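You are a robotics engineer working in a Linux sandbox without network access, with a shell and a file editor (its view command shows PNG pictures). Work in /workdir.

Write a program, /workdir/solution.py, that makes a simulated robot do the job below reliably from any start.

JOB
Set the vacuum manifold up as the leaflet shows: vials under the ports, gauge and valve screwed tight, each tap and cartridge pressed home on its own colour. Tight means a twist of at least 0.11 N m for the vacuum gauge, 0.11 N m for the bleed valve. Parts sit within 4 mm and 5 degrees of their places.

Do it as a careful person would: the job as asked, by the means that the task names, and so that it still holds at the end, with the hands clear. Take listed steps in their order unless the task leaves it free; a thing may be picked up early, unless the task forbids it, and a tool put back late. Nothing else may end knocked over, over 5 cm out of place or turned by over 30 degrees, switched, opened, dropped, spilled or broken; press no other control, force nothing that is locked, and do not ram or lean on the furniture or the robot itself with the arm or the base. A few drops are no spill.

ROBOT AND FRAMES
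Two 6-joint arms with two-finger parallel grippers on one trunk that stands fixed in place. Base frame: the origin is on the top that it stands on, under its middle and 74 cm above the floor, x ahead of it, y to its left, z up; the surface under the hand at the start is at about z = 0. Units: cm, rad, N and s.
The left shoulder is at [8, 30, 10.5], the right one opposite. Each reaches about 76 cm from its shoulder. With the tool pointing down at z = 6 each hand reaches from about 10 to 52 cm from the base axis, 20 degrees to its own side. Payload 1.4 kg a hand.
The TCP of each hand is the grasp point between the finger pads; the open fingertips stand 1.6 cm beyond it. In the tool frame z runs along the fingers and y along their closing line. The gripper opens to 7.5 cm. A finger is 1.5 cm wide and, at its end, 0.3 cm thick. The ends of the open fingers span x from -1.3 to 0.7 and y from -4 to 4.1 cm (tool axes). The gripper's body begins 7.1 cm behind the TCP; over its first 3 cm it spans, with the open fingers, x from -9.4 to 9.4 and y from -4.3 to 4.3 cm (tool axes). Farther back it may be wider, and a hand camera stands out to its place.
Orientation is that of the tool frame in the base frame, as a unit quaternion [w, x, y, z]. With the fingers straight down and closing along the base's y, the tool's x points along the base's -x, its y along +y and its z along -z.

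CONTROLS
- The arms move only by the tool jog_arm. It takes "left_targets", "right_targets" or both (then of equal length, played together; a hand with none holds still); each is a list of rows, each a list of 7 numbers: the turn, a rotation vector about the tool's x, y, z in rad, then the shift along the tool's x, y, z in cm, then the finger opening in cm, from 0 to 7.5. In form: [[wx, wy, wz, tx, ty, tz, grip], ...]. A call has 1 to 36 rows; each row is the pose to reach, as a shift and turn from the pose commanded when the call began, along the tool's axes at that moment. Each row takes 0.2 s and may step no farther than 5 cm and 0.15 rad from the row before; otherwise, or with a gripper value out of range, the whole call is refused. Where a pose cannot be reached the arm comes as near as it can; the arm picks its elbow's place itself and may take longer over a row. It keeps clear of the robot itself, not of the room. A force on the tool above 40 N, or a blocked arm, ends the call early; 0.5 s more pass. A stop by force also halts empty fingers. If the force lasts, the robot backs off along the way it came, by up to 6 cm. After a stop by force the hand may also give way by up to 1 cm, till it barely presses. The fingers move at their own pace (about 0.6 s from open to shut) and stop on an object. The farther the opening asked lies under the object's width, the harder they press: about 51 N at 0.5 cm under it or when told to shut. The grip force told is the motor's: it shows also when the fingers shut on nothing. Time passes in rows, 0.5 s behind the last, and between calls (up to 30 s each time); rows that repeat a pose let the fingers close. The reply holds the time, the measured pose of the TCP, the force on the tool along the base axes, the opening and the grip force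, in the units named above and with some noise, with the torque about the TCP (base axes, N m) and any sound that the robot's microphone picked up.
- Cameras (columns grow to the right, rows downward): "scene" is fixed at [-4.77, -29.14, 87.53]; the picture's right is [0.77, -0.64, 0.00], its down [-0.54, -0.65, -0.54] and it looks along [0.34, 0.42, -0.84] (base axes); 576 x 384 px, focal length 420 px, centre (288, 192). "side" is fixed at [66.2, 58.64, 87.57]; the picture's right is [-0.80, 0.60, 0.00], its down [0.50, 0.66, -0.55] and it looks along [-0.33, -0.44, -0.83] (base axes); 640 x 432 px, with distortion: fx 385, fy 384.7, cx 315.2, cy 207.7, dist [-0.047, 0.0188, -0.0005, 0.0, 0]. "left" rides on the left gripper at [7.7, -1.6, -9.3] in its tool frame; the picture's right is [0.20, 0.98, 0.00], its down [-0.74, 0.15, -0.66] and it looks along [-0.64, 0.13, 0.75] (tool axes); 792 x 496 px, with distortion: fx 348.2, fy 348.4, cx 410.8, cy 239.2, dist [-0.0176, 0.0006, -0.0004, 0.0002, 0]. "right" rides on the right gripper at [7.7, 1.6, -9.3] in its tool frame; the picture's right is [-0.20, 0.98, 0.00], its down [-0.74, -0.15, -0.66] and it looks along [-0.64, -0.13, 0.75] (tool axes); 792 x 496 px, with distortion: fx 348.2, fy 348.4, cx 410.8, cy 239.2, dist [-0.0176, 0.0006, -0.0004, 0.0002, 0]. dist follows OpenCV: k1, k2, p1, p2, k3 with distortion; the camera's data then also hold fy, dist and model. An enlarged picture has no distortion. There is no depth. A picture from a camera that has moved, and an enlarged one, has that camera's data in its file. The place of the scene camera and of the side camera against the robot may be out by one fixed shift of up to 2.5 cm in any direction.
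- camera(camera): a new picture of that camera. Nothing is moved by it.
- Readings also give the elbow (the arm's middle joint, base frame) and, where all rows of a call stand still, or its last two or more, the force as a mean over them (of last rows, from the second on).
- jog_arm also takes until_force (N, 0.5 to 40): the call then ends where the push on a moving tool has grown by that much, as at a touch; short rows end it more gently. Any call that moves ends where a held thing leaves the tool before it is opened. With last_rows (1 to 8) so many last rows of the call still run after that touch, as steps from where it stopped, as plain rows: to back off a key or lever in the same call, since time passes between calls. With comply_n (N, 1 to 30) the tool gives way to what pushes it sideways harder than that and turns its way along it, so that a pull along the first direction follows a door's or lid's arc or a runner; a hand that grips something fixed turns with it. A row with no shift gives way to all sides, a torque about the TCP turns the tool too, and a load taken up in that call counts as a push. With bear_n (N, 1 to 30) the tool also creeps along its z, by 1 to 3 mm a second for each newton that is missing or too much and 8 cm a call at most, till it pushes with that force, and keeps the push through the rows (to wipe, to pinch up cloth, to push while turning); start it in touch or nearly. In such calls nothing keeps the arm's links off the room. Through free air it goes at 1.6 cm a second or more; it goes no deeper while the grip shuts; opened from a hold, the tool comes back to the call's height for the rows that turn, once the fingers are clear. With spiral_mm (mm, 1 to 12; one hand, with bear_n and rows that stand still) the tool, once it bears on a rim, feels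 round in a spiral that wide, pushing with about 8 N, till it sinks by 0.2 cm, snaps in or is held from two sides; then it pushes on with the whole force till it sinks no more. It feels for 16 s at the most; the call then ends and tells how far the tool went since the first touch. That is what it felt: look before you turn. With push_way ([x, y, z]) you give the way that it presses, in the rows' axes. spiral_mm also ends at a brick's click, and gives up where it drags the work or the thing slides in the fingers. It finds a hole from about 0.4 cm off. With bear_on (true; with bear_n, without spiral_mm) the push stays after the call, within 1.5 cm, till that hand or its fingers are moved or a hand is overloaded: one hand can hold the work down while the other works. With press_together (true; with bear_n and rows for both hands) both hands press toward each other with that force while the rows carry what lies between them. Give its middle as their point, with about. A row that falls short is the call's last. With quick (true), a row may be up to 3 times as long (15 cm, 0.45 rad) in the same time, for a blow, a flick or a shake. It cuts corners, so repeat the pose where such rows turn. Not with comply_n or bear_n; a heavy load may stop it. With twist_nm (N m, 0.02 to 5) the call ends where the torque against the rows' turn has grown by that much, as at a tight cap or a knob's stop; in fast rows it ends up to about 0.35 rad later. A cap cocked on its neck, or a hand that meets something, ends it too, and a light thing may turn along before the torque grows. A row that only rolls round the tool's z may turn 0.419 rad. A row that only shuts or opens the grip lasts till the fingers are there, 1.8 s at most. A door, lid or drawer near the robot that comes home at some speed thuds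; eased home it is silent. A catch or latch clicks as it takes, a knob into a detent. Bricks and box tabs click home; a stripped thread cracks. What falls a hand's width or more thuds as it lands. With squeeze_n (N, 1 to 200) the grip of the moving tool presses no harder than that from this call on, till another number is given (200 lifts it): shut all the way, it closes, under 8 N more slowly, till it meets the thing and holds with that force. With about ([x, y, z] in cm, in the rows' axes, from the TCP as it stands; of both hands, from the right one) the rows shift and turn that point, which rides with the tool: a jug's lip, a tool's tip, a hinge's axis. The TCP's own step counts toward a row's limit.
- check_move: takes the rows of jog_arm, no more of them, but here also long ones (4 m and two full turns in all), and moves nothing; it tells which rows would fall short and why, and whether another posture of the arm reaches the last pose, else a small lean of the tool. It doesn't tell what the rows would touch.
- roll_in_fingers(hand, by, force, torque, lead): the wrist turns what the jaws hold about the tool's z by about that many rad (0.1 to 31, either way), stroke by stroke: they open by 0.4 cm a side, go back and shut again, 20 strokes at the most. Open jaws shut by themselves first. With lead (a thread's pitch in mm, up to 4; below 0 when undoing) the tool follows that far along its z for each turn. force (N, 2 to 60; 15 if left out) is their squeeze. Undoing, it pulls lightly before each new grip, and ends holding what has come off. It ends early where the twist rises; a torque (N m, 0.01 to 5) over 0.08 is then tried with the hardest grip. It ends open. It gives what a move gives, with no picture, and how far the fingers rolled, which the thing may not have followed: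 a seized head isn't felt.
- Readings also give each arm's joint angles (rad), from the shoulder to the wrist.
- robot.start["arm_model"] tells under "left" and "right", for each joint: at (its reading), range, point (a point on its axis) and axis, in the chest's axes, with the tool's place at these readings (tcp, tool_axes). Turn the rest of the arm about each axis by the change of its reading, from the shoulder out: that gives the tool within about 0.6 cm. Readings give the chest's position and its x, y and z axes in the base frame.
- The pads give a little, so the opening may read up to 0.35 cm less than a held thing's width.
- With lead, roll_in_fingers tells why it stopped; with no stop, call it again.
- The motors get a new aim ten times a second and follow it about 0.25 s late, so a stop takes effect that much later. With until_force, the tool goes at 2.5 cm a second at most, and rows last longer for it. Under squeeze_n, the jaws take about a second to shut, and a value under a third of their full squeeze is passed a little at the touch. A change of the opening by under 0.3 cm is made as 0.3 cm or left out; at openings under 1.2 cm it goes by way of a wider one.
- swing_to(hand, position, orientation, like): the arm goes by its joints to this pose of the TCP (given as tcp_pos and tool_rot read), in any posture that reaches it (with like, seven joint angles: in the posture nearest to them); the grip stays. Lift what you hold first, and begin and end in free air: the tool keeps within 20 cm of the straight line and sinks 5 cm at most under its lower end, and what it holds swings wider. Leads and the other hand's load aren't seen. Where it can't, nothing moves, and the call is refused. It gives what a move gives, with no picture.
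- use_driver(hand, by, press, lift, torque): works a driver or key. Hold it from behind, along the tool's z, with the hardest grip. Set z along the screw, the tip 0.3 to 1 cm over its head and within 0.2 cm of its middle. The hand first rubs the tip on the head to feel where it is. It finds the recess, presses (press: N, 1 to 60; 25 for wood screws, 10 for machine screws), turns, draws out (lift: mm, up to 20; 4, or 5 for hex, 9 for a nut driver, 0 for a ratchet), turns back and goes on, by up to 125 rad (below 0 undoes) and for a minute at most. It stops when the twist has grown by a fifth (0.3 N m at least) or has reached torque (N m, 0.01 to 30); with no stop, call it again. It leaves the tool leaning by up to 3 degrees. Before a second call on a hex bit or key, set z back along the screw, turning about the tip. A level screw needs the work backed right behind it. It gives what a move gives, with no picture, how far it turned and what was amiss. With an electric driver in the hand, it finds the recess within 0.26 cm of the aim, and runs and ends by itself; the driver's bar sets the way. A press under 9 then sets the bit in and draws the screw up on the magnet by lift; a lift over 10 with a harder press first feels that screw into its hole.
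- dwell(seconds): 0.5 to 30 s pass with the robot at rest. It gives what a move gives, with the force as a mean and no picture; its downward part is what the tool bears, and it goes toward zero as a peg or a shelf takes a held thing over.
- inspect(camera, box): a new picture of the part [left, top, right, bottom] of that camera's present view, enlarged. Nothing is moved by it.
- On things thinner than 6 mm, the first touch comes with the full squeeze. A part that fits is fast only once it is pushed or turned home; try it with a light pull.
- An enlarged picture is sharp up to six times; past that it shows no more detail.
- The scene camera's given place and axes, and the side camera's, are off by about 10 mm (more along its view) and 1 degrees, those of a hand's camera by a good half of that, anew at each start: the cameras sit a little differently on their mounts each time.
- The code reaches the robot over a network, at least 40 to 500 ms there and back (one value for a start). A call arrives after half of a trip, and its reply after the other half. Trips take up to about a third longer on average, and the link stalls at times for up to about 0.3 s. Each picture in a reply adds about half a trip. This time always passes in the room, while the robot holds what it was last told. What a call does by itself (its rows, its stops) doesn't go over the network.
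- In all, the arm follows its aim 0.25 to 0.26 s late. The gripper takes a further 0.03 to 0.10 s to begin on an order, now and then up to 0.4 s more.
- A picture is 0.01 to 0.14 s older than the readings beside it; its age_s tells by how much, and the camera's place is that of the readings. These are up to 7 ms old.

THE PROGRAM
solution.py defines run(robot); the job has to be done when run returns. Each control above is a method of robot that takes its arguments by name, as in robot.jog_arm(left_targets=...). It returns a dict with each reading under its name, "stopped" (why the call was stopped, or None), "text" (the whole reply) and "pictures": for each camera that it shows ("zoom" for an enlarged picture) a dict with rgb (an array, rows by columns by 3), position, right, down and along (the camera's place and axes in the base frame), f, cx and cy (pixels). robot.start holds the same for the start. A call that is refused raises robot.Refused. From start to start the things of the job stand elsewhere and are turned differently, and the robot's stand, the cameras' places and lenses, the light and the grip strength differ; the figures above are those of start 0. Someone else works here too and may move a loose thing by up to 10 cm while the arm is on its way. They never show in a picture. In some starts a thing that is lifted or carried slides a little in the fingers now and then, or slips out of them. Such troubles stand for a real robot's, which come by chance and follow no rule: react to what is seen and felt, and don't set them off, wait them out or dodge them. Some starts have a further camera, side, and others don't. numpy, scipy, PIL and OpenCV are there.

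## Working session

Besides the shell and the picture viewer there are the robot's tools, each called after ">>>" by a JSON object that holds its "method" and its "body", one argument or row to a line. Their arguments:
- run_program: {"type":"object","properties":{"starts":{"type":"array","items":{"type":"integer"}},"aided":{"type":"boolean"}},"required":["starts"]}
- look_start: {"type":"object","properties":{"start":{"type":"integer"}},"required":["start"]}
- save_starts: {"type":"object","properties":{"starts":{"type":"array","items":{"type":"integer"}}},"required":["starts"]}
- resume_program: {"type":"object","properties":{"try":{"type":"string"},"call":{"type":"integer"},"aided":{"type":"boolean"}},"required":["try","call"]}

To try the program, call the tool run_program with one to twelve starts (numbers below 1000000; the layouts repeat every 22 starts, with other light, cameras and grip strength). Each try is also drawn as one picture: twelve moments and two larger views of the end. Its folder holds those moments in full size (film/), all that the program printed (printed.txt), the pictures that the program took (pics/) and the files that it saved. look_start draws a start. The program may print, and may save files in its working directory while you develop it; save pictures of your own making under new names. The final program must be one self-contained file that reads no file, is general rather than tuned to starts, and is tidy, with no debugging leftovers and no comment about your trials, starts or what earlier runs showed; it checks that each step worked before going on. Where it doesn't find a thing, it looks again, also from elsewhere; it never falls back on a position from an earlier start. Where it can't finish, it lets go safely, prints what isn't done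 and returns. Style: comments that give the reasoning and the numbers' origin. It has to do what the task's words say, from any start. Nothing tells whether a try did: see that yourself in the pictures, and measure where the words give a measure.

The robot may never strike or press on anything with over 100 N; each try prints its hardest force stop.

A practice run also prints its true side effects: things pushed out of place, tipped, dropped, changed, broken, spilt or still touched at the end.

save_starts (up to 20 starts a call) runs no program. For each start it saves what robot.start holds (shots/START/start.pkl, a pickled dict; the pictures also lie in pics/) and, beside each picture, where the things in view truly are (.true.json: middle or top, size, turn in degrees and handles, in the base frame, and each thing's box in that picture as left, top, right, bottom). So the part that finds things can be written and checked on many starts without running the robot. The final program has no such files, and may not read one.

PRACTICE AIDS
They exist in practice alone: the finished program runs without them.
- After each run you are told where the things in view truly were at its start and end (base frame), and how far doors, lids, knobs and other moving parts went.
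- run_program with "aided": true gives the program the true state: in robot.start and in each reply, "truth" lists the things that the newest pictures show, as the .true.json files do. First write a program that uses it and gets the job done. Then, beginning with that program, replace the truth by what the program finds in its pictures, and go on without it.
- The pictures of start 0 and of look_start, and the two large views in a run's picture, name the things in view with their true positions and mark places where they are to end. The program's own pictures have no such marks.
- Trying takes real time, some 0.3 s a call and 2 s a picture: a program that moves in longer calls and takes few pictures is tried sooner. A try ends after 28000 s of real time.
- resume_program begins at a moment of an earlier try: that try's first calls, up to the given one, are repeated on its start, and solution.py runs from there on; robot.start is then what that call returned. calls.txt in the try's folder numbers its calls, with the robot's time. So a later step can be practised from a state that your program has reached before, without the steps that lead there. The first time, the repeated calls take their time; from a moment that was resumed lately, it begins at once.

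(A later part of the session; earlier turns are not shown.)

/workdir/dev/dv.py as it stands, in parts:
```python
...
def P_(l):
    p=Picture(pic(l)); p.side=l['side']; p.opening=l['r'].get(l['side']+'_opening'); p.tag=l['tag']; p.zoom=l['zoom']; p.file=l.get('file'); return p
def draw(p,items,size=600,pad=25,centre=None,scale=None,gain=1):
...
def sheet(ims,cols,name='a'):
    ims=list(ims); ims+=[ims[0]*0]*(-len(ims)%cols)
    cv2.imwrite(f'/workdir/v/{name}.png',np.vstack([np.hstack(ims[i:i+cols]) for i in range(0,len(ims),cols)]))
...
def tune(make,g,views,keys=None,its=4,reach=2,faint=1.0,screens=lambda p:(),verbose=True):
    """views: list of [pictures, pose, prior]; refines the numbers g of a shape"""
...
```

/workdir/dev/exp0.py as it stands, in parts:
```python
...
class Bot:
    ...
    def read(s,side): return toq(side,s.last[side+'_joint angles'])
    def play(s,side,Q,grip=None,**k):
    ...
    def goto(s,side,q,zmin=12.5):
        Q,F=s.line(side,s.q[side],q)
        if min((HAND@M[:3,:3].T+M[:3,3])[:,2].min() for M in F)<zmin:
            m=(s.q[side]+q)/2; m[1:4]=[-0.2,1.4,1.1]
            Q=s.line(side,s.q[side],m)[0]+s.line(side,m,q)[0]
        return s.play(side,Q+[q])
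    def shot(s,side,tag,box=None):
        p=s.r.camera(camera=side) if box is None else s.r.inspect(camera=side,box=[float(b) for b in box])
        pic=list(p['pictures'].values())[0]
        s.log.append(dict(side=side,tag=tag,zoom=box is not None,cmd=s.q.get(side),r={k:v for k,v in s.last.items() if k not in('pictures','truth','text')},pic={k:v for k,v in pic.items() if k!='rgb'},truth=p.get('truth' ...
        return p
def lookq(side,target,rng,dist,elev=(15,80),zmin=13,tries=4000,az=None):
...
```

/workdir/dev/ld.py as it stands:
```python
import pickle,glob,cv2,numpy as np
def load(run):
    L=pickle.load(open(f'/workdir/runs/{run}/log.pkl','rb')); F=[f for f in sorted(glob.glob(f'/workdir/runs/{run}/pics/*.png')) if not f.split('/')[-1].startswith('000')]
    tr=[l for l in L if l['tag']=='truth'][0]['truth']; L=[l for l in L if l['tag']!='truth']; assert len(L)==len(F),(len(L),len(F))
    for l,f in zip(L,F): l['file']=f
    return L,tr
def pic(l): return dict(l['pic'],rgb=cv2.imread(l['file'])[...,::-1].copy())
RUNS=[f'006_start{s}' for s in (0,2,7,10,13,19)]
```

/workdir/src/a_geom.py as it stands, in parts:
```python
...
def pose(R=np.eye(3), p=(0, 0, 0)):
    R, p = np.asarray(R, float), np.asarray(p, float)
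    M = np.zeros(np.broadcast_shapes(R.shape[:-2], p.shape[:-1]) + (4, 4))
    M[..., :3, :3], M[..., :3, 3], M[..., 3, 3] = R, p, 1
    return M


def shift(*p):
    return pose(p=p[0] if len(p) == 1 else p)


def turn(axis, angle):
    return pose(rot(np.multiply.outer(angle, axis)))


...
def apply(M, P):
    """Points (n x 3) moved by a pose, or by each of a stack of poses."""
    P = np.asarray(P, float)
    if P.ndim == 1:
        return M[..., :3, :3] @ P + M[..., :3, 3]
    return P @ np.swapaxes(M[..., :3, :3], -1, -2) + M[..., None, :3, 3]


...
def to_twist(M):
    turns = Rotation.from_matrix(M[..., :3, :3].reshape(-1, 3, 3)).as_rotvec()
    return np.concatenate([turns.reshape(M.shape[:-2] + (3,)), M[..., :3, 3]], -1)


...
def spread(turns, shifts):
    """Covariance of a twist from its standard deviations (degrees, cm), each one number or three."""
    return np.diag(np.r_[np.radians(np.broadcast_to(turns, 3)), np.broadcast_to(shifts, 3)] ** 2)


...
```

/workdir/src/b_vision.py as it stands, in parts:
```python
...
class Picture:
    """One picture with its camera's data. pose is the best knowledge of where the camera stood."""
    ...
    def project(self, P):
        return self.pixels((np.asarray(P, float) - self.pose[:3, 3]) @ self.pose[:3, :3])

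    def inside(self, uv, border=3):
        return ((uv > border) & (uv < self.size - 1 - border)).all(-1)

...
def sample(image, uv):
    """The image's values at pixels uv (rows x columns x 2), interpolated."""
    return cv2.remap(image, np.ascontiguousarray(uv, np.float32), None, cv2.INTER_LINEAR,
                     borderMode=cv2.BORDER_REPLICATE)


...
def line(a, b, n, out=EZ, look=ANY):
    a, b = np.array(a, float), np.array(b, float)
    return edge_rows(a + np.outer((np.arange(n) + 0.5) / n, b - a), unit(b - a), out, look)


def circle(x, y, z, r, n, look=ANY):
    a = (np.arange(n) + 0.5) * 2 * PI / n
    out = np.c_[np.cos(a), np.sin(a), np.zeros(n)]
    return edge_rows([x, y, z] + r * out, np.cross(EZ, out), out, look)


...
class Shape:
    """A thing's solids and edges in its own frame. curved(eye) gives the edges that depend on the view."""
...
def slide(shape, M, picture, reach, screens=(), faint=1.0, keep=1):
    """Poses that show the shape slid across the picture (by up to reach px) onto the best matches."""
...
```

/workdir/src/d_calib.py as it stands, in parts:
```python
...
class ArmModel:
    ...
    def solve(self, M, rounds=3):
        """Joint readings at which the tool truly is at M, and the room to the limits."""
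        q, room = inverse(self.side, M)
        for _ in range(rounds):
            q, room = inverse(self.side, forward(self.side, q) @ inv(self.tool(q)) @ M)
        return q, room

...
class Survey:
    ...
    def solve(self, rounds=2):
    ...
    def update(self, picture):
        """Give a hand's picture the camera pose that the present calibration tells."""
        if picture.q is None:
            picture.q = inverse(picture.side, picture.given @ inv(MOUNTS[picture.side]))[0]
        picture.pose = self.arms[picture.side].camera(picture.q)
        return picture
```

View /workdir/v/a.png

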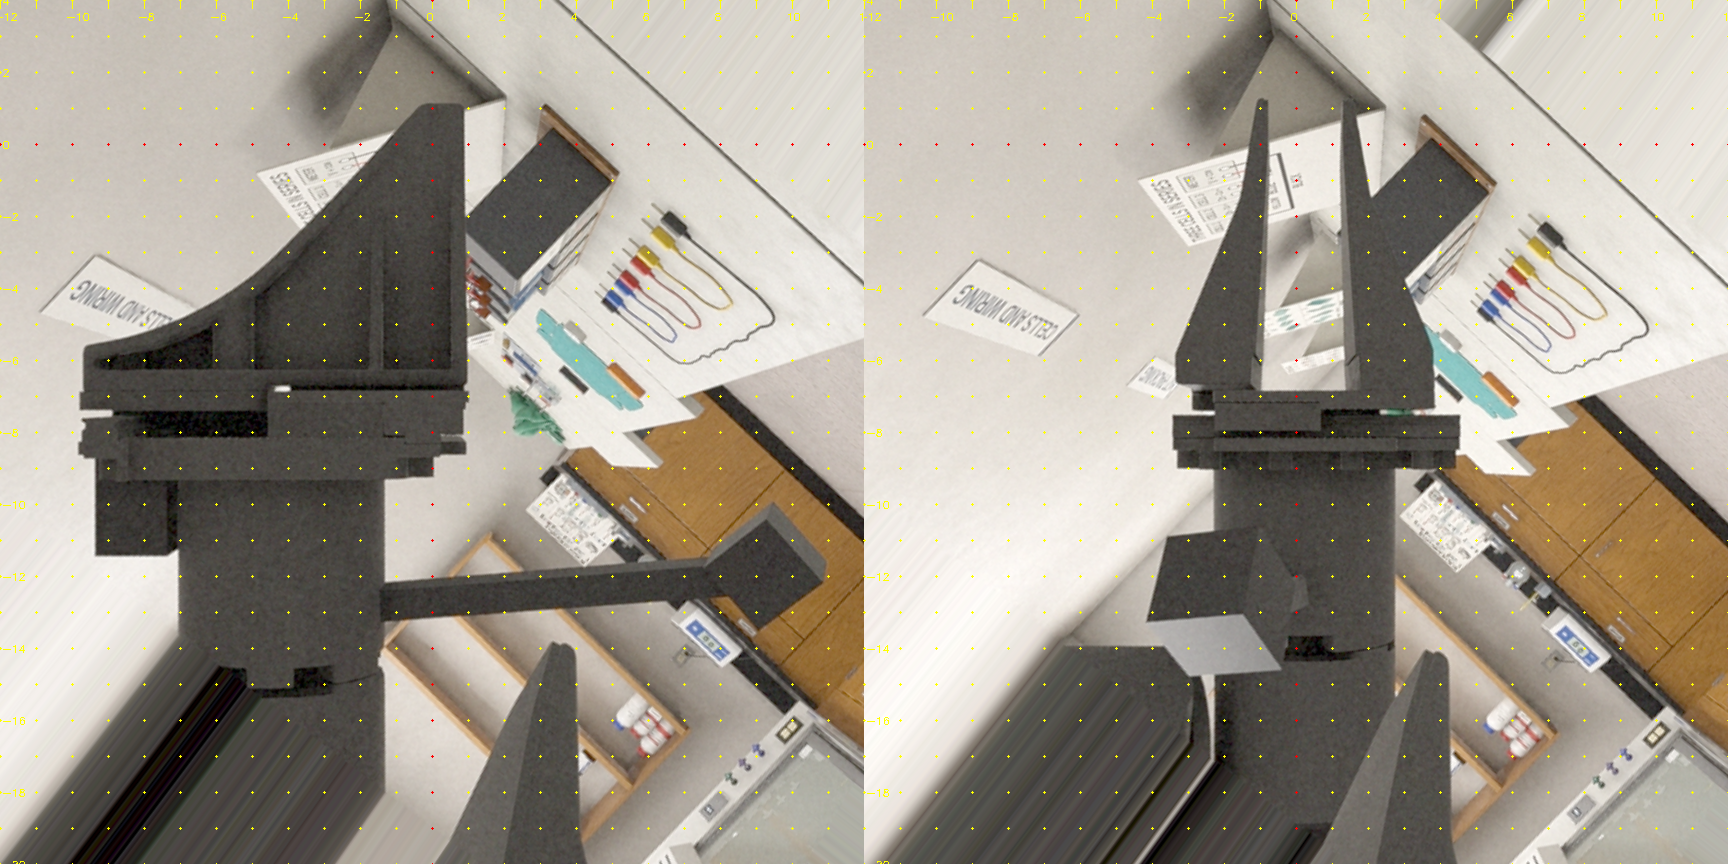

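```bash
cd /workdir/dev; cat > h2.py <<'E'
from dv import *
F0=dict(a0=-.62,a1=-1.28,a2=-2.5,a3=-3.9,a4=-5.0,t0=.28,t1=.42,t2=.62,t3=1.45,t4=2.2,tx=-.45)
def fingers(w,a0,a1,a2,a3,a4,t0,t1,t2,t3,t4,tx):
    E=[]
    for s in(-1,1):
        pad=np.c_[[a0,a1,a2,a3,a4],np.full(5,s*w/2),[1.4,.45,-.8,-2.2,-3.3]]; back=np.c_[np.full(5,.6),s*(w/2+np.array([t0,t1,t2,t3,t4])),[1.3,0,-1.2,-3.5,-5.3]]
        if w>4: E+=[line(a,b,7,-s*EY,DARK) for a,b in zip(pad,pad[1:])]
        E+=[line(a,b,7,s*EY,DARK) for a,b in zip(back,back[1:])]
        E+=[line([tx,s*(w/2+.06),1.6],[tx,s*(w/2+.2),1.6],4,EZ,DARK)]
    return Shape([],E)
SS=pickle.load(open('S4.pkl','rb')); V=[]
for r in RUNS:
    S,marks,obs=SS[r]; L,tr=load(r)
    for side in SIDES:
        ps=[P_(l) for l in L if l['side']==side and l['tag']=='cal blocks'][::3][:3]
        for p in ps: p.pose=S.arms[side].mount
        sh=fingers(7.49,**F0); best=max((fit(sh,slide(sh,shift(0,0,z),ps[0],30)[0],ps,spread(2,1),(12,8,5,3,3)) for z in(-1,0,1)),key=lambda f:f.score)
        V.append([ps,best.pose,spread([.2,.2,3],[.15,.15,2]),np.eye(4)])
g=F0; mk=lambda **g:fingers(7.49,**g)
for it in range(3): g=tune(mk,g,V,[k for k in g if k!='t0'],3,[6,3,2][it])
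T=np.array([to_twist(v[1]) for v in V]); T[:,:3]*=57.3; print(T,T.mean(0),sep='\n')
sheet([draw(v[0][0],[(mk(**g),v[1])],800,gain=1.5) for v in V[:2]],2)
E
rm -f ../v/*.png; python3 h2.py
```

```text
score [0.789 0.81  0.827] {'a0': (-0.305, 0.026), 'a1': (-1.202, 0.027), 'a2': (-2.2, 0.029), 'a3': (-3.45, 0.04), 'a4': (-4.55, 0.091), 't1': (0.521, 0.004), 't2': (0.722, 0.005), 't3': (1.674, 0.007), 't4': (2.434, 0.008), 'tx': (-0.51, 0.014)}
score [0.782 0.807 0.819] {'a0': (-0.49, 0.03), 'a1': (-1.359, 0.026), 'a2': (-2.303, 0.022), 'a3': (-3.314, 0.025), 'a4': (-4.391, 0.085), 't1': (0.511, 0.005), 't2': (0.725, 0.005), 't3': (1.691, 0.007), 't4': (2.449, 0.008), 'tx': (-0.432, 0.016)}
score [0.776 0.806 0.817] {'a0': (-0.522, 0.032), 'a1': (-1.382, 0.028), 'a2': (-2.331, 0.024), 'a3': (-3.348, 0.024), 'a4': (-4.152, 0.027), 't1': (0.511, 0.005), 't2': (0.728, 0.005), 't3': (1.697, 0.008), 't4': (2.455, 0.008), 'tx': (-0.403, 0.018)}
[[-0.036 -0.112 -0.247  0.093  0.007 -0.282]
 [-0.059  0.074  0.191  0.03   0.036 -0.023]
 [-0.012 -0.01   0.389  0.049  0.034 -0.516]
 [ 0.012 -0.101  0.705  0.066  0.102 -0.284]
 [-0.034  0.026 -0.337  0.027 -0.002 -0.332]
 [ 0.011 -0.05   0.29   0.074  0.055 -0.115]
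 [-0.021 -0.056  0.395  0.113  0.017 -0.388]
 [-0.062  0.094 -0.153  0.077  0.011 -0.084]
 [ 0.055  0.102  0.416 -0.003  0.031 -0.171]
 [ 0.017 -0.009  0.12   0.055  0.016 -0.112]
 [-0.018  0.026 -0.251  0.071  0.033 -0.16 ]
 [-0.043  0.041 -0.271  0.116 -0.    -0.094]]
[-0.016  0.002  0.104  0.064  0.028 -0.213]
```

View /workdir/v/a.png

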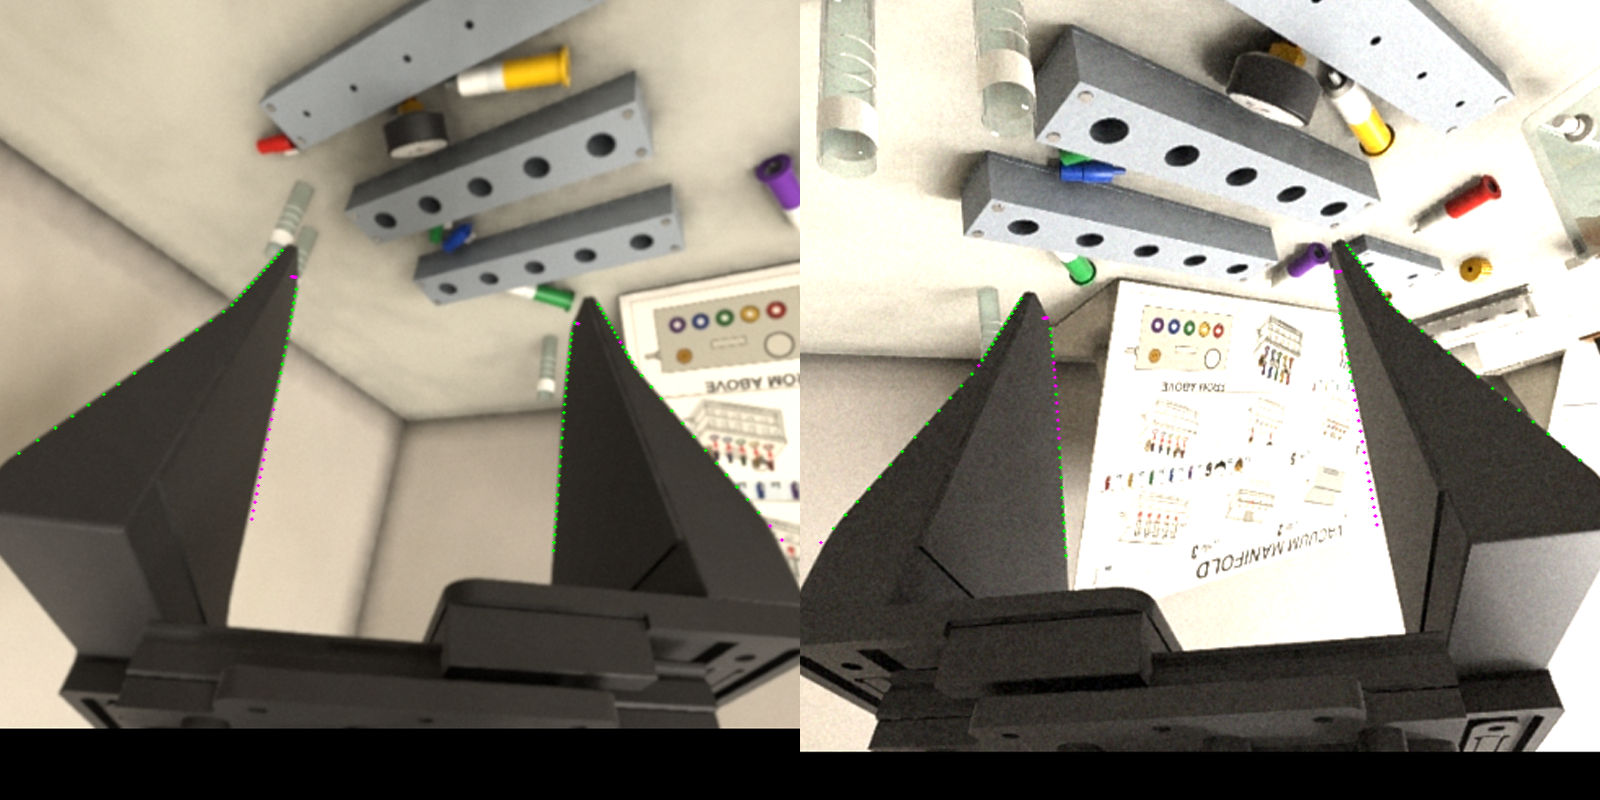

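```bash
cd /workdir/dev; python3 - <<'E'
s=open('h2.py').read()
s=s.replace("t4=2.2,tx=-.45)","t4=2.2,tx=.5,d0=0,d1=0,d2=.03,d3=.07,d4=.1)").replace("t4,tx):","t4,tx,d0,d1,d2,d3,d4):").replace("np.full(5,s*w/2),[1.4","s*(w/2+np.array([d0,d1,d2,d3,d4])),[1.4")
s=s.replace("        E+=[line([tx","        E+=[line([.3,s*(w/2+d0),1.6],[-.3,s*(w/2+d0),1.6],5,-s*EY,DARK)]\n        E+=[line([tx").replace("[k for k in g if k!='t0']","[k for k in g if k not in('tx','a4','d0')]").replace("(w/2+.06),1.6],[tx,s*(w/2+.2),1.6],4","(w/2+.08),1.6],[tx,s*(w/2+.2),1.6],6")
s=s.replace("800,gain=1.5) for v in V[:2]],2)","600,centre=v[0][0].project(apply(v[1],[0,y,.5])),scale=6,gain=1.5) for v in V[:1] for y in(-3.75,3.75)],2)")
open('h2.py','w').write(s)
E
rm -f ../v/*.png; python3 h2.py
```

```text
score [0.956 0.983 0.99 ] {'a0': (-0.682, 0.017), 'a1': (-1.51, 0.028), 'a2': (-2.641, 0.026), 'a3': (-3.885, 0.03), 't0': (0.252, 0.005), 't1': (0.473, 0.004), 't2': (0.68, 0.004), 't3': (1.62, 0.005), 't4': (2.35, 0.007), 'd1': (-0.013, 0.007), 'd2': (0.045, 0.007), 'd3': (0.125, 0.008), 'd4': (0.216, 0.004)}
score [0.947 0.98  0.987] {'a0': (-0.698, 0.018), 'a1': (-1.473, 0.029), 'a2': (-2.612, 0.027), 'a3': (-3.807, 0.031), 't0': (0.239, 0.005), 't1': (0.471, 0.004), 't2': (0.692, 0.004), 't3': (1.662, 0.005), 't4': (2.416, 0.007), 'd1': (-0.023, 0.007), 'd2': (0.042, 0.007), 'd3': (0.117, 0.008), 'd4': (0.23, 0.004)}
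score [0.946 0.97  0.977] {'a0': (-0.682, 0.019), 'a1': (-1.453, 0.03), 'a2': (-2.598, 0.029), 'a3': (-3.795, 0.033), 't0': (0.241, 0.005), 't1': (0.473, 0.004), 't2': (0.694, 0.004), 't3': (1.665, 0.005), 't4': (2.421, 0.007), 'd1': (-0.024, 0.007), 'd2': (0.041, 0.007), 'd3': (0.117, 0.008), 'd4': (0.231, 0.005)}
[[-0.021 -0.05  -0.092  0.169  0.008 -0.381]
 [-0.004  0.015  0.086  0.113  0.046 -0.159]
 [-0.086 -0.033  0.473  0.132  0.027 -0.648]
 [ 0.058 -0.05   0.703  0.138  0.106 -0.381]
 [-0.05   0.022 -0.236  0.102 -0.004 -0.437]
 [ 0.028 -0.011  0.144  0.163  0.059 -0.219]
 [-0.151 -0.089  0.353  0.187  0.007 -0.509]
 [ 0.057  0.022 -0.137  0.147  0.019 -0.209]
 [-0.007  0.05   0.634  0.087  0.029 -0.314]
 [ 0.054 -0.005 -0.022  0.141  0.021 -0.23 ]
 [ 0.035  0.025  0.003  0.145  0.039 -0.281]
 [ 0.004  0.007 -0.434  0.196  0.002 -0.231]]
[-0.007 -0.008  0.123  0.143  0.03  -0.333]
```

View /workdir/v/a.png

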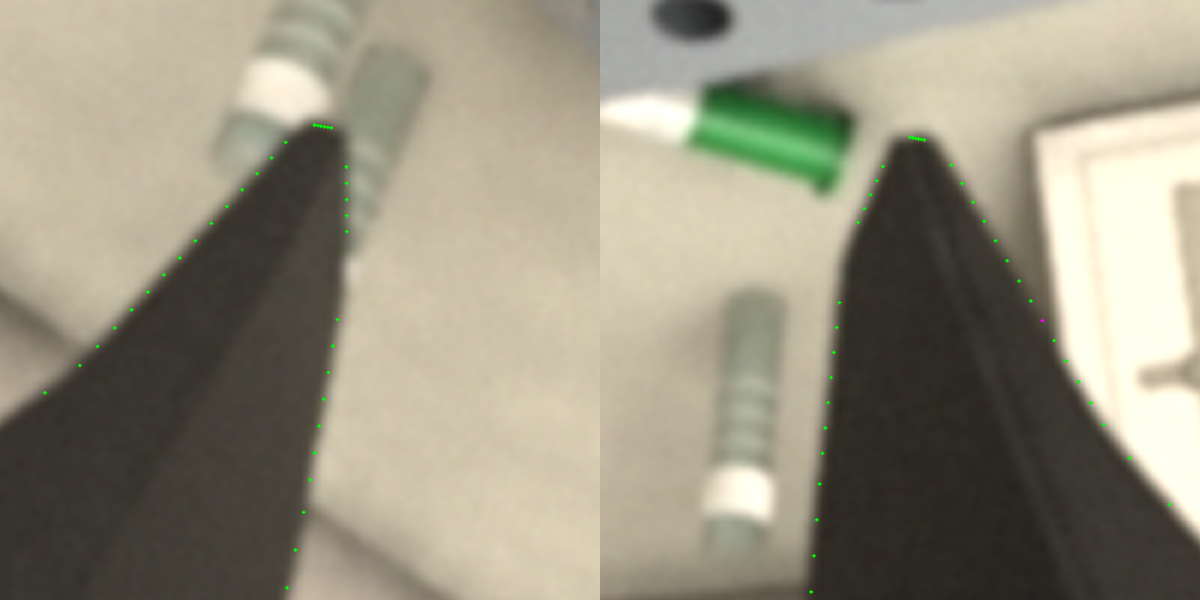

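```bash
cd /workdir/dev
cat > o1.py <<'E'
from dv import *
SS=pickle.load(open('S4.pkl','rb')); ims=[]
for r in RUNS[:4]:
    S,marks,obs=SS[r]; L,tr=load(r); b=marks['b'].pose[:3,3]
    X,Y=np.meshgrid(np.arange(5,75,.16),np.arange(b[1]+72,b[1]-42,-.16)); P=np.stack([X,Y,0*X+1],-1); acc=np.zeros(X.shape+(3,)); W=np.zeros(X.shape)+1e-9
    for l in L:
        if l['zoom'] or l['side'] not in SIDES or l['tag']=='hand': continue
        p=S.update(P_(l)); uv=p.project(P); v=P-p.pose[:3,3]; d=norm(v,axis=2); im=sample(p.rgb,uv).astype(float)*p.balance; im*=150/np.percentile(p.rgb,70)
        w=(p.inside(uv)&(v@p.pose[:3,2]>5)&((uv[...,1]<165)|(abs(uv[...,0]-400)<85)&(uv[...,1]<380)))*(v[...,2]/d)**8/d**4; acc+=im*w[...,None]**1; W+=w
    im=np.clip(acc/(W[...,None])*(W[...,None]>2e-9),0,255).astype(np.uint8)[...,::-1].copy() if 0 else np.clip(acc/np.maximum(W-1e-9,1e-20)[...,None],0,255).astype(np.uint8)[...,::-1].copy()
    for x in range(10,75,10):
        for y in range(-80,80,10):
            u=(int((x-5)/.16),int((b[1]+72-y)/.16)); cv2.circle(im,u,1,(0,255,255),-1)
            if x in(10,50): cv2.putText(im,f'{x},{y}',u,0,.33,(0,255,255))
    ims.append(im[:712])
sheet(ims,4)
E
rm -f ../v/*.png; time python3 o1.py
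```

```text
real	0m31.278s
user	0m30.538s
sys	0m0.475s
```

View /workdir/v/a.png

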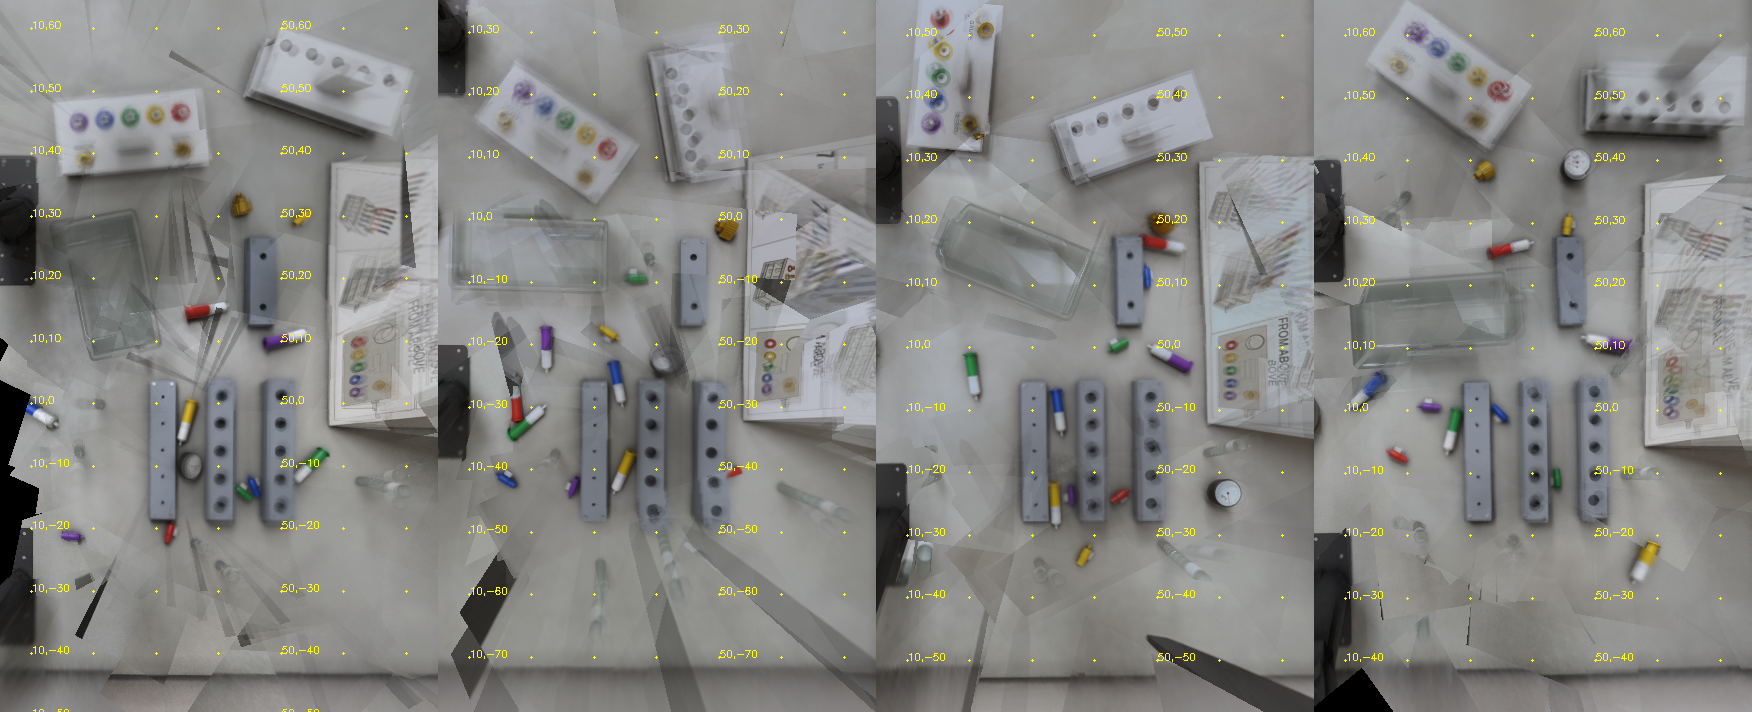

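```bash
cd /workdir; cat > solution.py <<'E'
import sys; sys.path.insert(0,'/workdir/dev')
from exp0 import Bot,lookq
from dv import *
import os
def run(robot):
    n=int(os.getcwd().split('start')[-1]); S,marks,_=pickle.load(open('/workdir/dev/S4.pkl','rb'))[f'006_start{n}']; tr=load(f'006_start{n}')[1]
    b=Bot(robot); rng=np.random.default_rng(3); rec=[]
    HOME={'left':np.array([0.9,-0.2,1.4,1.1,0,0]),'right':np.array([0,-0.5,1.5,1.1,0,0])}
    def note(tag,r=None):
        r=r or b.last; rec.append(dict(tag=tag,cmd=b.q['left'].copy(),**{k:v for k,v in r.items() if k not in('pictures','truth')}))
    def zoom(side,tag,P,w):
        p=Picture(b.shot(side,tag)['pictures'][side]); p.side=side; S.update(p); u=p.project(P); w=max(66,w*p.f/norm(p.pose[:3,3]-P)); h=w*496/792
        u=np.clip(u,[w,h],[792-w,496-h]); b.shot(side,tag,[u[0]-w,u[1]-h,u[0]+w,u[1]+h])
    try:
        for s in HOME: b.goto(s,HOME[s])
        b.log.append(dict(tag='truth',truth=tr)); A=S.arms['left']
        if n==19:
            c=marks['b'].pose[:3,3]; q0=lookq('left',marks['c'].pose[:3,3]+[0,0,3],rng,(24,26),(50,60)); b.goto('left',q0)
            for j in range(6):
                for k in [1,2,3,4,5,6,7,8,7,6,5,4,3,2,1,0,-1,-2,-3]:
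                    q=q0.copy(); q[j]+=k*(.005 if j<2 else .008); b.play('left',[q]); note(f'step{j}')
                    if j in(0,4) : b.shot('left',f'step{j}')
                b.play('left',[q0]); note('back')
            for k in range(3): note('dwell',robot.dwell(seconds=3))
        elif n==2:
            down=pose(rot(EY*PI),[35,45,6]); b.grip['left']=0
            for name,R in(('down',np.eye(4)),('out',turn(EY,-.7)),('side',turn(EZ,1.2)@turn(EY,-.7))):
                T=lambda z:A.solve(shift(35,45,z)@R@pose(rot(EY*PI)))[0]
                b.goto('left',T(15),zmin=5); b.play('left',[T(z) for z in np.arange(13,3,-2)])
                for z in np.arange(3,-4,-.25):
                    b.play('left',[T(z)]*2); note(name)
                    if b.last['stopped'] or norm(b.last['left_wrist_force'])>28: break
                b.play('left',[T(zz) for zz in np.arange(z,4,.5)]); note('up')
                b.play('left',[T(z) for z in np.arange(4,15,2)])
            T=lambda z:A.solve(shift(35,45,z)@pose(rot(EY*PI)))[0]; b.goto('left',T(15),zmin=5); b.play('left',[T(z) for z in np.arange(13,2.9,-2)]); note('pre')
            row=lambda z:[0,0,0,0,0,z,0]
            note('until',robot.jog_arm(left_targets=[row(z) for z in(1,2,3,4)],until_force=5)); note('hold',robot.jog_arm(left_targets=[row(0)]*3)); note('back3',robot.jog_arm(left_targets=[row(-1),row(-2),row(-2)]))
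            note('bear',robot.jog_arm(left_targets=[row(0)]*20,bear_n=20)); note('hold',robot.jog_arm(left_targets=[row(0)]*3)); note('back3',robot.jog_arm(left_targets=[row(-1),row(-2),row(-2)]))
            note('spiral',robot.jog_arm(left_targets=[row(0)]*5,bear_n=20,spiral_mm=3)); note('hold',robot.jog_arm(left_targets=[row(0)]*3)); note('back3',robot.jog_arm(left_targets=[row(-2),row(-4),row(-4)]))
        else:
            G={0:dict(valve=(43.3,31.7,1),gauge=(35.4,-10,2),cart=(37.7,15.6,.9),leaf1=(60,7,6),leaf2=(60,20,6),leaf3=(60,32,6)),7:dict(valve=(50.5,19.5,1),gauge=(60.6,-23.5,2),cart=(20.5,-5,.9)),10:dict(valve=(32.3,38.2,1),gauge=(47,39,2),cart=(36.5,26,.9)),13:{}}[n]
            G['tank']=tr['manifold tank']['centre']; G['vial']=[t['centre'] for k,t in tr.items() if 'vial' in k][0]
            for side in SIDES:
                jobs=[]
                for name,P in G.items():
                    if (P[1]>0)!=(side=='left') and name!='tank': continue
                    for k in range(1 if 'leaf' in name else 6 if name!='tank' else 4):
                        q=lookq(side,P,rng,(26,32) if 'leaf' in name else (28,42) if name=='tank' else (20,40),(25,35) if 'leaf' in name else (12,25) if k%3==0 else (30,85),az=(-.2,.2) if 'leaf' in name else None)
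                        if q is not None: jobs.append((q,name,np.array(P,float)))
                while jobs:
                    q,name,P=jobs.pop(int(np.argmin([np.abs(j[0]-b.q[side]).max() for j in jobs]))); b.goto(side,q); zoom(side,name,P,12 if 'leaf' in name else 18 if name=='tank' else 7)
                b.goto(side,HOME[side])
    finally:
        pickle.dump(b.log,open('log.pkl','wb')); pickle.dump(rec,open('rec.pkl','wb'))
E
```

```text
(no output)
```

>>> {"method": "run_program", "body": {
  "starts": [0,2,7,10,19]
}}

```text
start 0: the program ran to its end; ended at 82 s after 78 calls; force stops 0; side effects: none; picture: runs/007_start0/film.png
truly, at the start (base frame, cm): manifold tank middle [22.6, 18.2, 5.0], turned -78.0 degrees; manifold tube rack middle [54.7, 51.1, 4.4], turned 161.0 degrees; manifold cover middle [24.9, 43.5, 3.1], turned -174.0 degrees; collection vial middle [35.9, -21.9, 3.8], turned 60.0 degrees; collection vial middle [20.4, 0.2, 3.8], turned 103.0 degrees; collection vial middle [39.9, -25.4, 3.8], turned 139.0 degrees; collection vial middle [17.1, -7.3, 3.8], turned -107.0 degrees; collection vial middle [62.6, -11.8, 3.8], turned -118.0 degrees; red manifold tap middle [32.1, -20.0, 0.5], turned -14.0 degrees; red cartridge middle [37.7, 15.6, 0.9], turned 11.0 degrees; yellow manifold tap middle [53.3, 30.1, 0.5], turned -54.0 degrees; yellow cartridge middle [34.2, -2.7, 0.9], turned -105.0 degrees; green manifold tap middle [43.4, -13.4, 0.5], turned 52.0 degrees; green cartridge middle [53.7, -9.7, 0.9], turned -133.0 degrees; blue manifold tap middle [45.4, -12.4, 0.5], turned 24.0 degrees; blue cartridge middle [10.4, -1.2, 0.9], turned -31.0 degrees
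truly, at the end (base frame, cm): manifold tank middle [22.6, 18.2, 5.0], turned -78.0 degrees; manifold tube rack middle [54.7, 51.1, 4.4], turned 161.0 degrees; manifold cover middle [24.9, 43.5, 3.1], turned -174.0 degrees; collection vial middle [35.9, -21.9, 3.8], turned 60.0 degrees; collection vial middle [20.4, 0.2, 3.8], turned 103.0 degrees; collection vial middle [39.9, -25.4, 3.8], turned 139.0 degrees; collection vial middle [17.1, -7.3, 3.8], turned -107.0 degrees; collection vial middle [62.6, -11.8, 3.8], turned -118.0 degrees; red manifold tap middle [32.1, -20.0, 0.5], turned -14.0 degrees; red cartridge middle [37.7, 15.6, 0.9], turned 11.0 degrees; yellow manifold tap middle [53.3, 30.1, 0.5], turned -54.0 degrees; yellow cartridge middle [34.2, -2.7, 0.9], turned -105.0 degrees; green manifold tap middle [43.4, -13.4, 0.5], turned 52.0 degrees; green cartridge middle [53.7, -9.7, 0.9], turned -133.0 degrees; blue manifold tap middle [45.4, -12.4, 0.5], turned 24.0 degrees; blue cartridge middle [10.4, -1.2, 0.9], turned -31.0 degrees

start 2: the program ran to its end; ended at 167 s after 97 calls; force stops 0; side effects: none; picture: runs/007_start2/film.png
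truly, at the start (base frame, cm): manifold tank middle [19.9, -5.7, 5.0], turned 179.0 degrees; manifold tube rack middle [45.4, 17.2, 4.4], turned -80.0 degrees; manifold cover middle [24.1, 13.9, 3.1], turned 145.0 degrees; collection vial middle [39.2, -6.5, 3.8], turned 50.0 degrees; collection vial middle [31.4, -56.2, 3.8], turned 179.0 degrees; collection vial middle [61.1, -43.2, 3.8], turned 104.0 degrees; collection vial middle [40.8, -48.9, 3.8], turned 151.0 degrees; collection vial middle [24.2, -37.7, 3.8], turned -95.0 degrees; red cartridge middle [17.8, -28.4, 0.9], turned 139.0 degrees; yellow manifold tap middle [32.7, -18.5, 0.5], turned -122.0 degrees; yellow cartridge middle [34.9, -40.7, 0.9], turned -113.0 degrees; green manifold tap middle [36.8, -9.2, 0.5], turned 92.0 degrees; green cartridge middle [19.9, -32.3, 0.9], turned 41.0 degrees; blue manifold tap middle [16.2, -41.7, 0.5], turned 57.0 degrees; blue cartridge middle [34.2, -26.5, 0.9], turned -78.0 degrees; purple manifold tap middle [26.7, -43.2, 0.5], turned 157.0 degrees
truly, at the end (base frame, cm): manifold tank middle [19.9, -5.7, 5.0], turned 179.0 degrees; manifold tube rack middle [45.4, 17.2, 4.4], turned -80.0 degrees; manifold cover middle [24.1, 13.9, 3.1], turned 145.0 degrees; collection vial middle [39.2, -6.5, 3.8], turned 50.0 degrees; collection vial middle [31.4, -56.2, 3.8], turned 179.0 degrees; collection vial middle [61.1, -43.2, 3.8], turned 104.0 degrees; collection vial middle [40.8, -48.9, 3.8], turned 151.0 degrees; collection vial middle [24.2, -37.7, 3.8], turned -95.0 degrees; red cartridge middle [17.8, -28.4, 0.9], turned 139.0 degrees; yellow manifold tap middle [32.7, -18.5, 0.5], turned -122.0 degrees; yellow cartridge middle [34.9, -40.7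, 0.9], turned -113.0 degrees; green manifold tap middle [36.8, -9.2, 0.5], turned 92.0 degrees; green cartridge middle [19.9, -32.3, 0.9], turned 41.0 degrees; blue manifold tap middle [16.2, -41.7, 0.5], turned 57.0 degrees; blue cartridge middle [34.2, -26.5, 0.9], turned -78.0 degrees; purple cartridge middle [22.7, -21.0, 0.9], turned -89.0 degrees

start 7: the program ran to its end; ended at 110 s after 84 calls; force stops 0; side effects: none; picture: runs/007_start7/film.png
truly, at the start (base frame, cm): manifold tank middle [27.3, 13.8, 5.0], turned 157.0 degrees; manifold tube rack middle [45.3, 33.9, 4.4], turned -162.0 degrees; manifold cover middle [18.8, 42.6, 3.1], turned -96.0 degrees; collection vial middle [35.4, -18.6, 3.8], turned -40.0 degrees; collection vial middle [58.8, -17.6, 3.8], turned 160.0 degrees; collection vial middle [31.1, -34.9, 3.8], turned 30.0 degrees; collection vial middle [51.0, -32.3, 3.8], turned -128.0 degrees; collection vial middle [14.4, -20.7, 3.8], turned -29.0 degrees; red manifold tap middle [44.5, -24.6, 0.5], turned -58.0 degrees; red cartridge middle [52.0, 15.7, 0.9], turned -102.0 degrees; yellow manifold tap middle [38.8, -33.8, 0.5], turned -30.0 degrees; yellow cartridge middle [33.7, -25.7, 0.9], turned -87.0 degrees; green manifold tap middle [44.0, -0.1, 0.5], turned 115.0 degrees; green cartridge middle [20.9, -4.9, 0.9], turned -82.0 degrees; blue manifold tap middle [49.4, 11.0, 0.5], turned 4.0 degrees; blue cartridge middle [34.5, -10.9, 0.9], turned -83.0 degrees
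truly, at the end (base frame, cm): manifold tank middle [27.3, 13.8, 5.0], turned 157.0 degrees; manifold tube rack middle [45.3, 33.9, 4.4], turned -162.0 degrees; manifold cover middle [18.8, 42.6, 3.1], turned -96.0 degrees; collection vial middle [35.4, -18.6, 3.8], turned -40.0 degrees; collection vial middle [58.8, -17.6, 3.8], turned 160.0 degrees; collection vial middle [31.1, -34.9, 3.8], turned 30.0 degrees; collection vial middle [51.0, -32.3, 3.8], turned -128.0 degrees; collection vial middle [14.4, -20.7, 3.8], turned -29.0 degrees; red manifold tap middle [44.5, -24.6, 0.5], turned -58.0 degrees; red cartridge middle [52.0, 15.7, 0.9], turned -102.0 degrees; yellow manifold tap middle [38.8, -33.8, 0.5], turned -30.0 degrees; yellow cartridge middle [33.7, -25.7, 0.9], turned -87.0 degrees; green manifold tap middle [44.0, -0.1, 0.5], turned 115.0 degrees; green cartridge middle [20.9, -4.9, 0.9], turned -82.0 degrees; blue manifold tap middle [49.4, 11.0, 0.5], turned 4.0 degrees; blue cartridge middle [34.5, -10.9, 0.9], turned -83.0 degrees

start 10: the program ran to its end; ended at 79 s after 66 calls; force stops 0; side effects: none; picture: runs/007_start10/film.png
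truly, at the start (base frame, cm): manifold tank middle [26.1, 15.4, 5.0], turned 3.0 degrees; manifold tube rack middle [59.7, 48.1, 4.4], turned -3.0 degrees; manifold cover middle [27.4, 52.8, 3.1], turned 143.0 degrees; collection vial middle [20.1, 33.9, 3.8], turned -149.0 degrees; collection vial middle [20.8, -18.8, 3.8], turned 107.0 degrees; collection vial middle [54.3, -11.1, 3.8], turned 174.0 degrees; collection vial middle [52.9, 5.7, 3.8], turned 174.0 degrees; collection vial middle [35.8, -21.3, 3.8], turned 177.0 degrees; red manifold tap middle [17.7, -7.0, 0.5], turned 60.0 degrees; red cartridge middle [36.9, 25.5, 0.9], turned 13.0 degrees; yellow manifold tap middle [46.5, 29.1, 0.5], turned -13.0 degrees; yellow cartridge middle [56.9, -25.4, 0.9], turned -116.0 degrees; green manifold tap middle [42.9, -11.8, 0.5], turned -177.0 degrees; green cartridge middle [26.5, -3.8, 0.9], turned -104.0 degrees; blue manifold tap middle [34.2, -1.3, 0.5], turned -138.0 degrees; blue cartridge middle [12.7, 2.8, 0.9], turned -138.0 degrees
truly, at the end (base frame, cm): manifold tank middle [26.1, 15.4, 5.0], turned 3.0 degrees; manifold tube rack middle [59.7, 48.1, 4.4], turned -3.0 degrees; manifold cover middle [27.4, 52.8, 3.1], turned 143.0 degrees; collection vial middle [20.1, 33.9, 3.8], turned -149.0 degrees; collection vial middle [20.8, -18.8, 3.8], turned 107.0 degrees; collection vial middle [54.3, -11.1, 3.8], turned 174.0 degrees; collection vial middle [52.9, 5.7, 3.8], turned 174.0 degrees; collection vial middle [35.8, -21.3, 3.8], turned 177.0 degrees; red manifold tap middle [17.7, -7.0, 0.5], turned 60.0 degrees; red cartridge middle [36.9, 25.5, 0.9], turned 13.0 degrees; yellow manifold tap middle [46.5, 29.1, 0.5], turned -13.0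 degrees; yellow cartridge middle [56.9, -25.4, 0.9], turned -116.0 degrees; green manifold tap middle [42.9, -11.8, 0.5], turned -177.0 degrees; green cartridge middle [26.5, -3.8, 0.9], turned -104.0 degrees; blue manifold tap middle [34.2, -1.3, 0.5], turned -138.0 degrees; blue cartridge middle [12.7, 2.8, 0.9], turned -138.0 degrees

start 19: the program ran to its end; ended at 127 s after 166 calls; force stops 0; side effects: none; picture: runs/007_start19/film.png
truly, at the start (base frame, cm): manifold tank middle [23.9, -14.1, 5.0], turned -83.0 degrees; manifold tube rack middle [52.1, 26.2, 4.4], turned 134.0 degrees; manifold cover middle [18.2, 12.9, 3.1], turned -80.0 degrees; collection vial middle [54.1, -46.6, 3.8], turned 71.0 degrees; collection vial middle [52.4, -18.1, 3.8], turned -173.0 degrees; collection vial middle [42.2, -0.8, 3.8], turned 50.0 degrees; collection vial middle [60.1, -47.3, 3.8], turned -100.0 degrees; collection vial middle [46.5, -54.6, 3.8], turned -62.0 degrees; red manifold tap middle [46.6, -24.8, 0.5], turned -131.0 degrees; red cartridge middle [35.7, -43.0, 0.9], turned -94.0 degrees; yellow manifold tap middle [33.7, -36.4, 0.5], turned 135.0 degrees; yellow cartridge middle [44.3, -39.6, 0.9], turned 78.0 degrees; green manifold tap middle [35.7, -20.8, 0.5], turned -29.0 degrees; green cartridge middle [39.3, -10.1, 0.9], turned -81.0 degrees; blue manifold tap middle [52.4, -26.1, 0.5], turned 116.0 degrees; blue cartridge middle [45.9, -20.0, 0.9], turned 50.0 degrees
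truly, at the end (base frame, cm): manifold tank middle [23.9, -14.1, 5.0], turned -83.0 degrees; manifold tube rack middle [52.1, 26.2, 4.4], turned 134.0 degrees; manifold cover middle [18.2, 12.9, 3.1], turned -80.0 degrees; collection vial middle [54.1, -46.6, 3.8], turned 71.0 degrees; collection vial middle [52.4, -18.1, 3.8], turned -173.0 degrees; collection vial middle [42.2, -0.8, 3.8], turned 50.0 degrees; collection vial middle [60.1, -47.3, 3.8], turned -100.0 degrees; collection vial middle [46.5, -54.6, 3.8], turned -62.0 degrees; red manifold tap middle [46.6, -24.8, 0.5], turned -131.0 degrees; red cartridge middle [35.7, -43.0, 0.9], turned -94.0 degrees; yellow manifold tap middle [33.7, -36.4, 0.5], turned 135.0 degrees; yellow cartridge middle [44.3, -39.6, 0.9], turned 78.0 degrees; green manifold tap middle [35.7, -20.8, 0.5], turned -29.0 degrees; green cartridge middle [39.3, -10.1, 0.9], turned -81.0 degrees; blue manifold tap middle [52.4, -26.1, 0.5], turned 116.0 degrees; blue cartridge middle [45.9, -20.0, 0.9], turned 50.0 degrees
```

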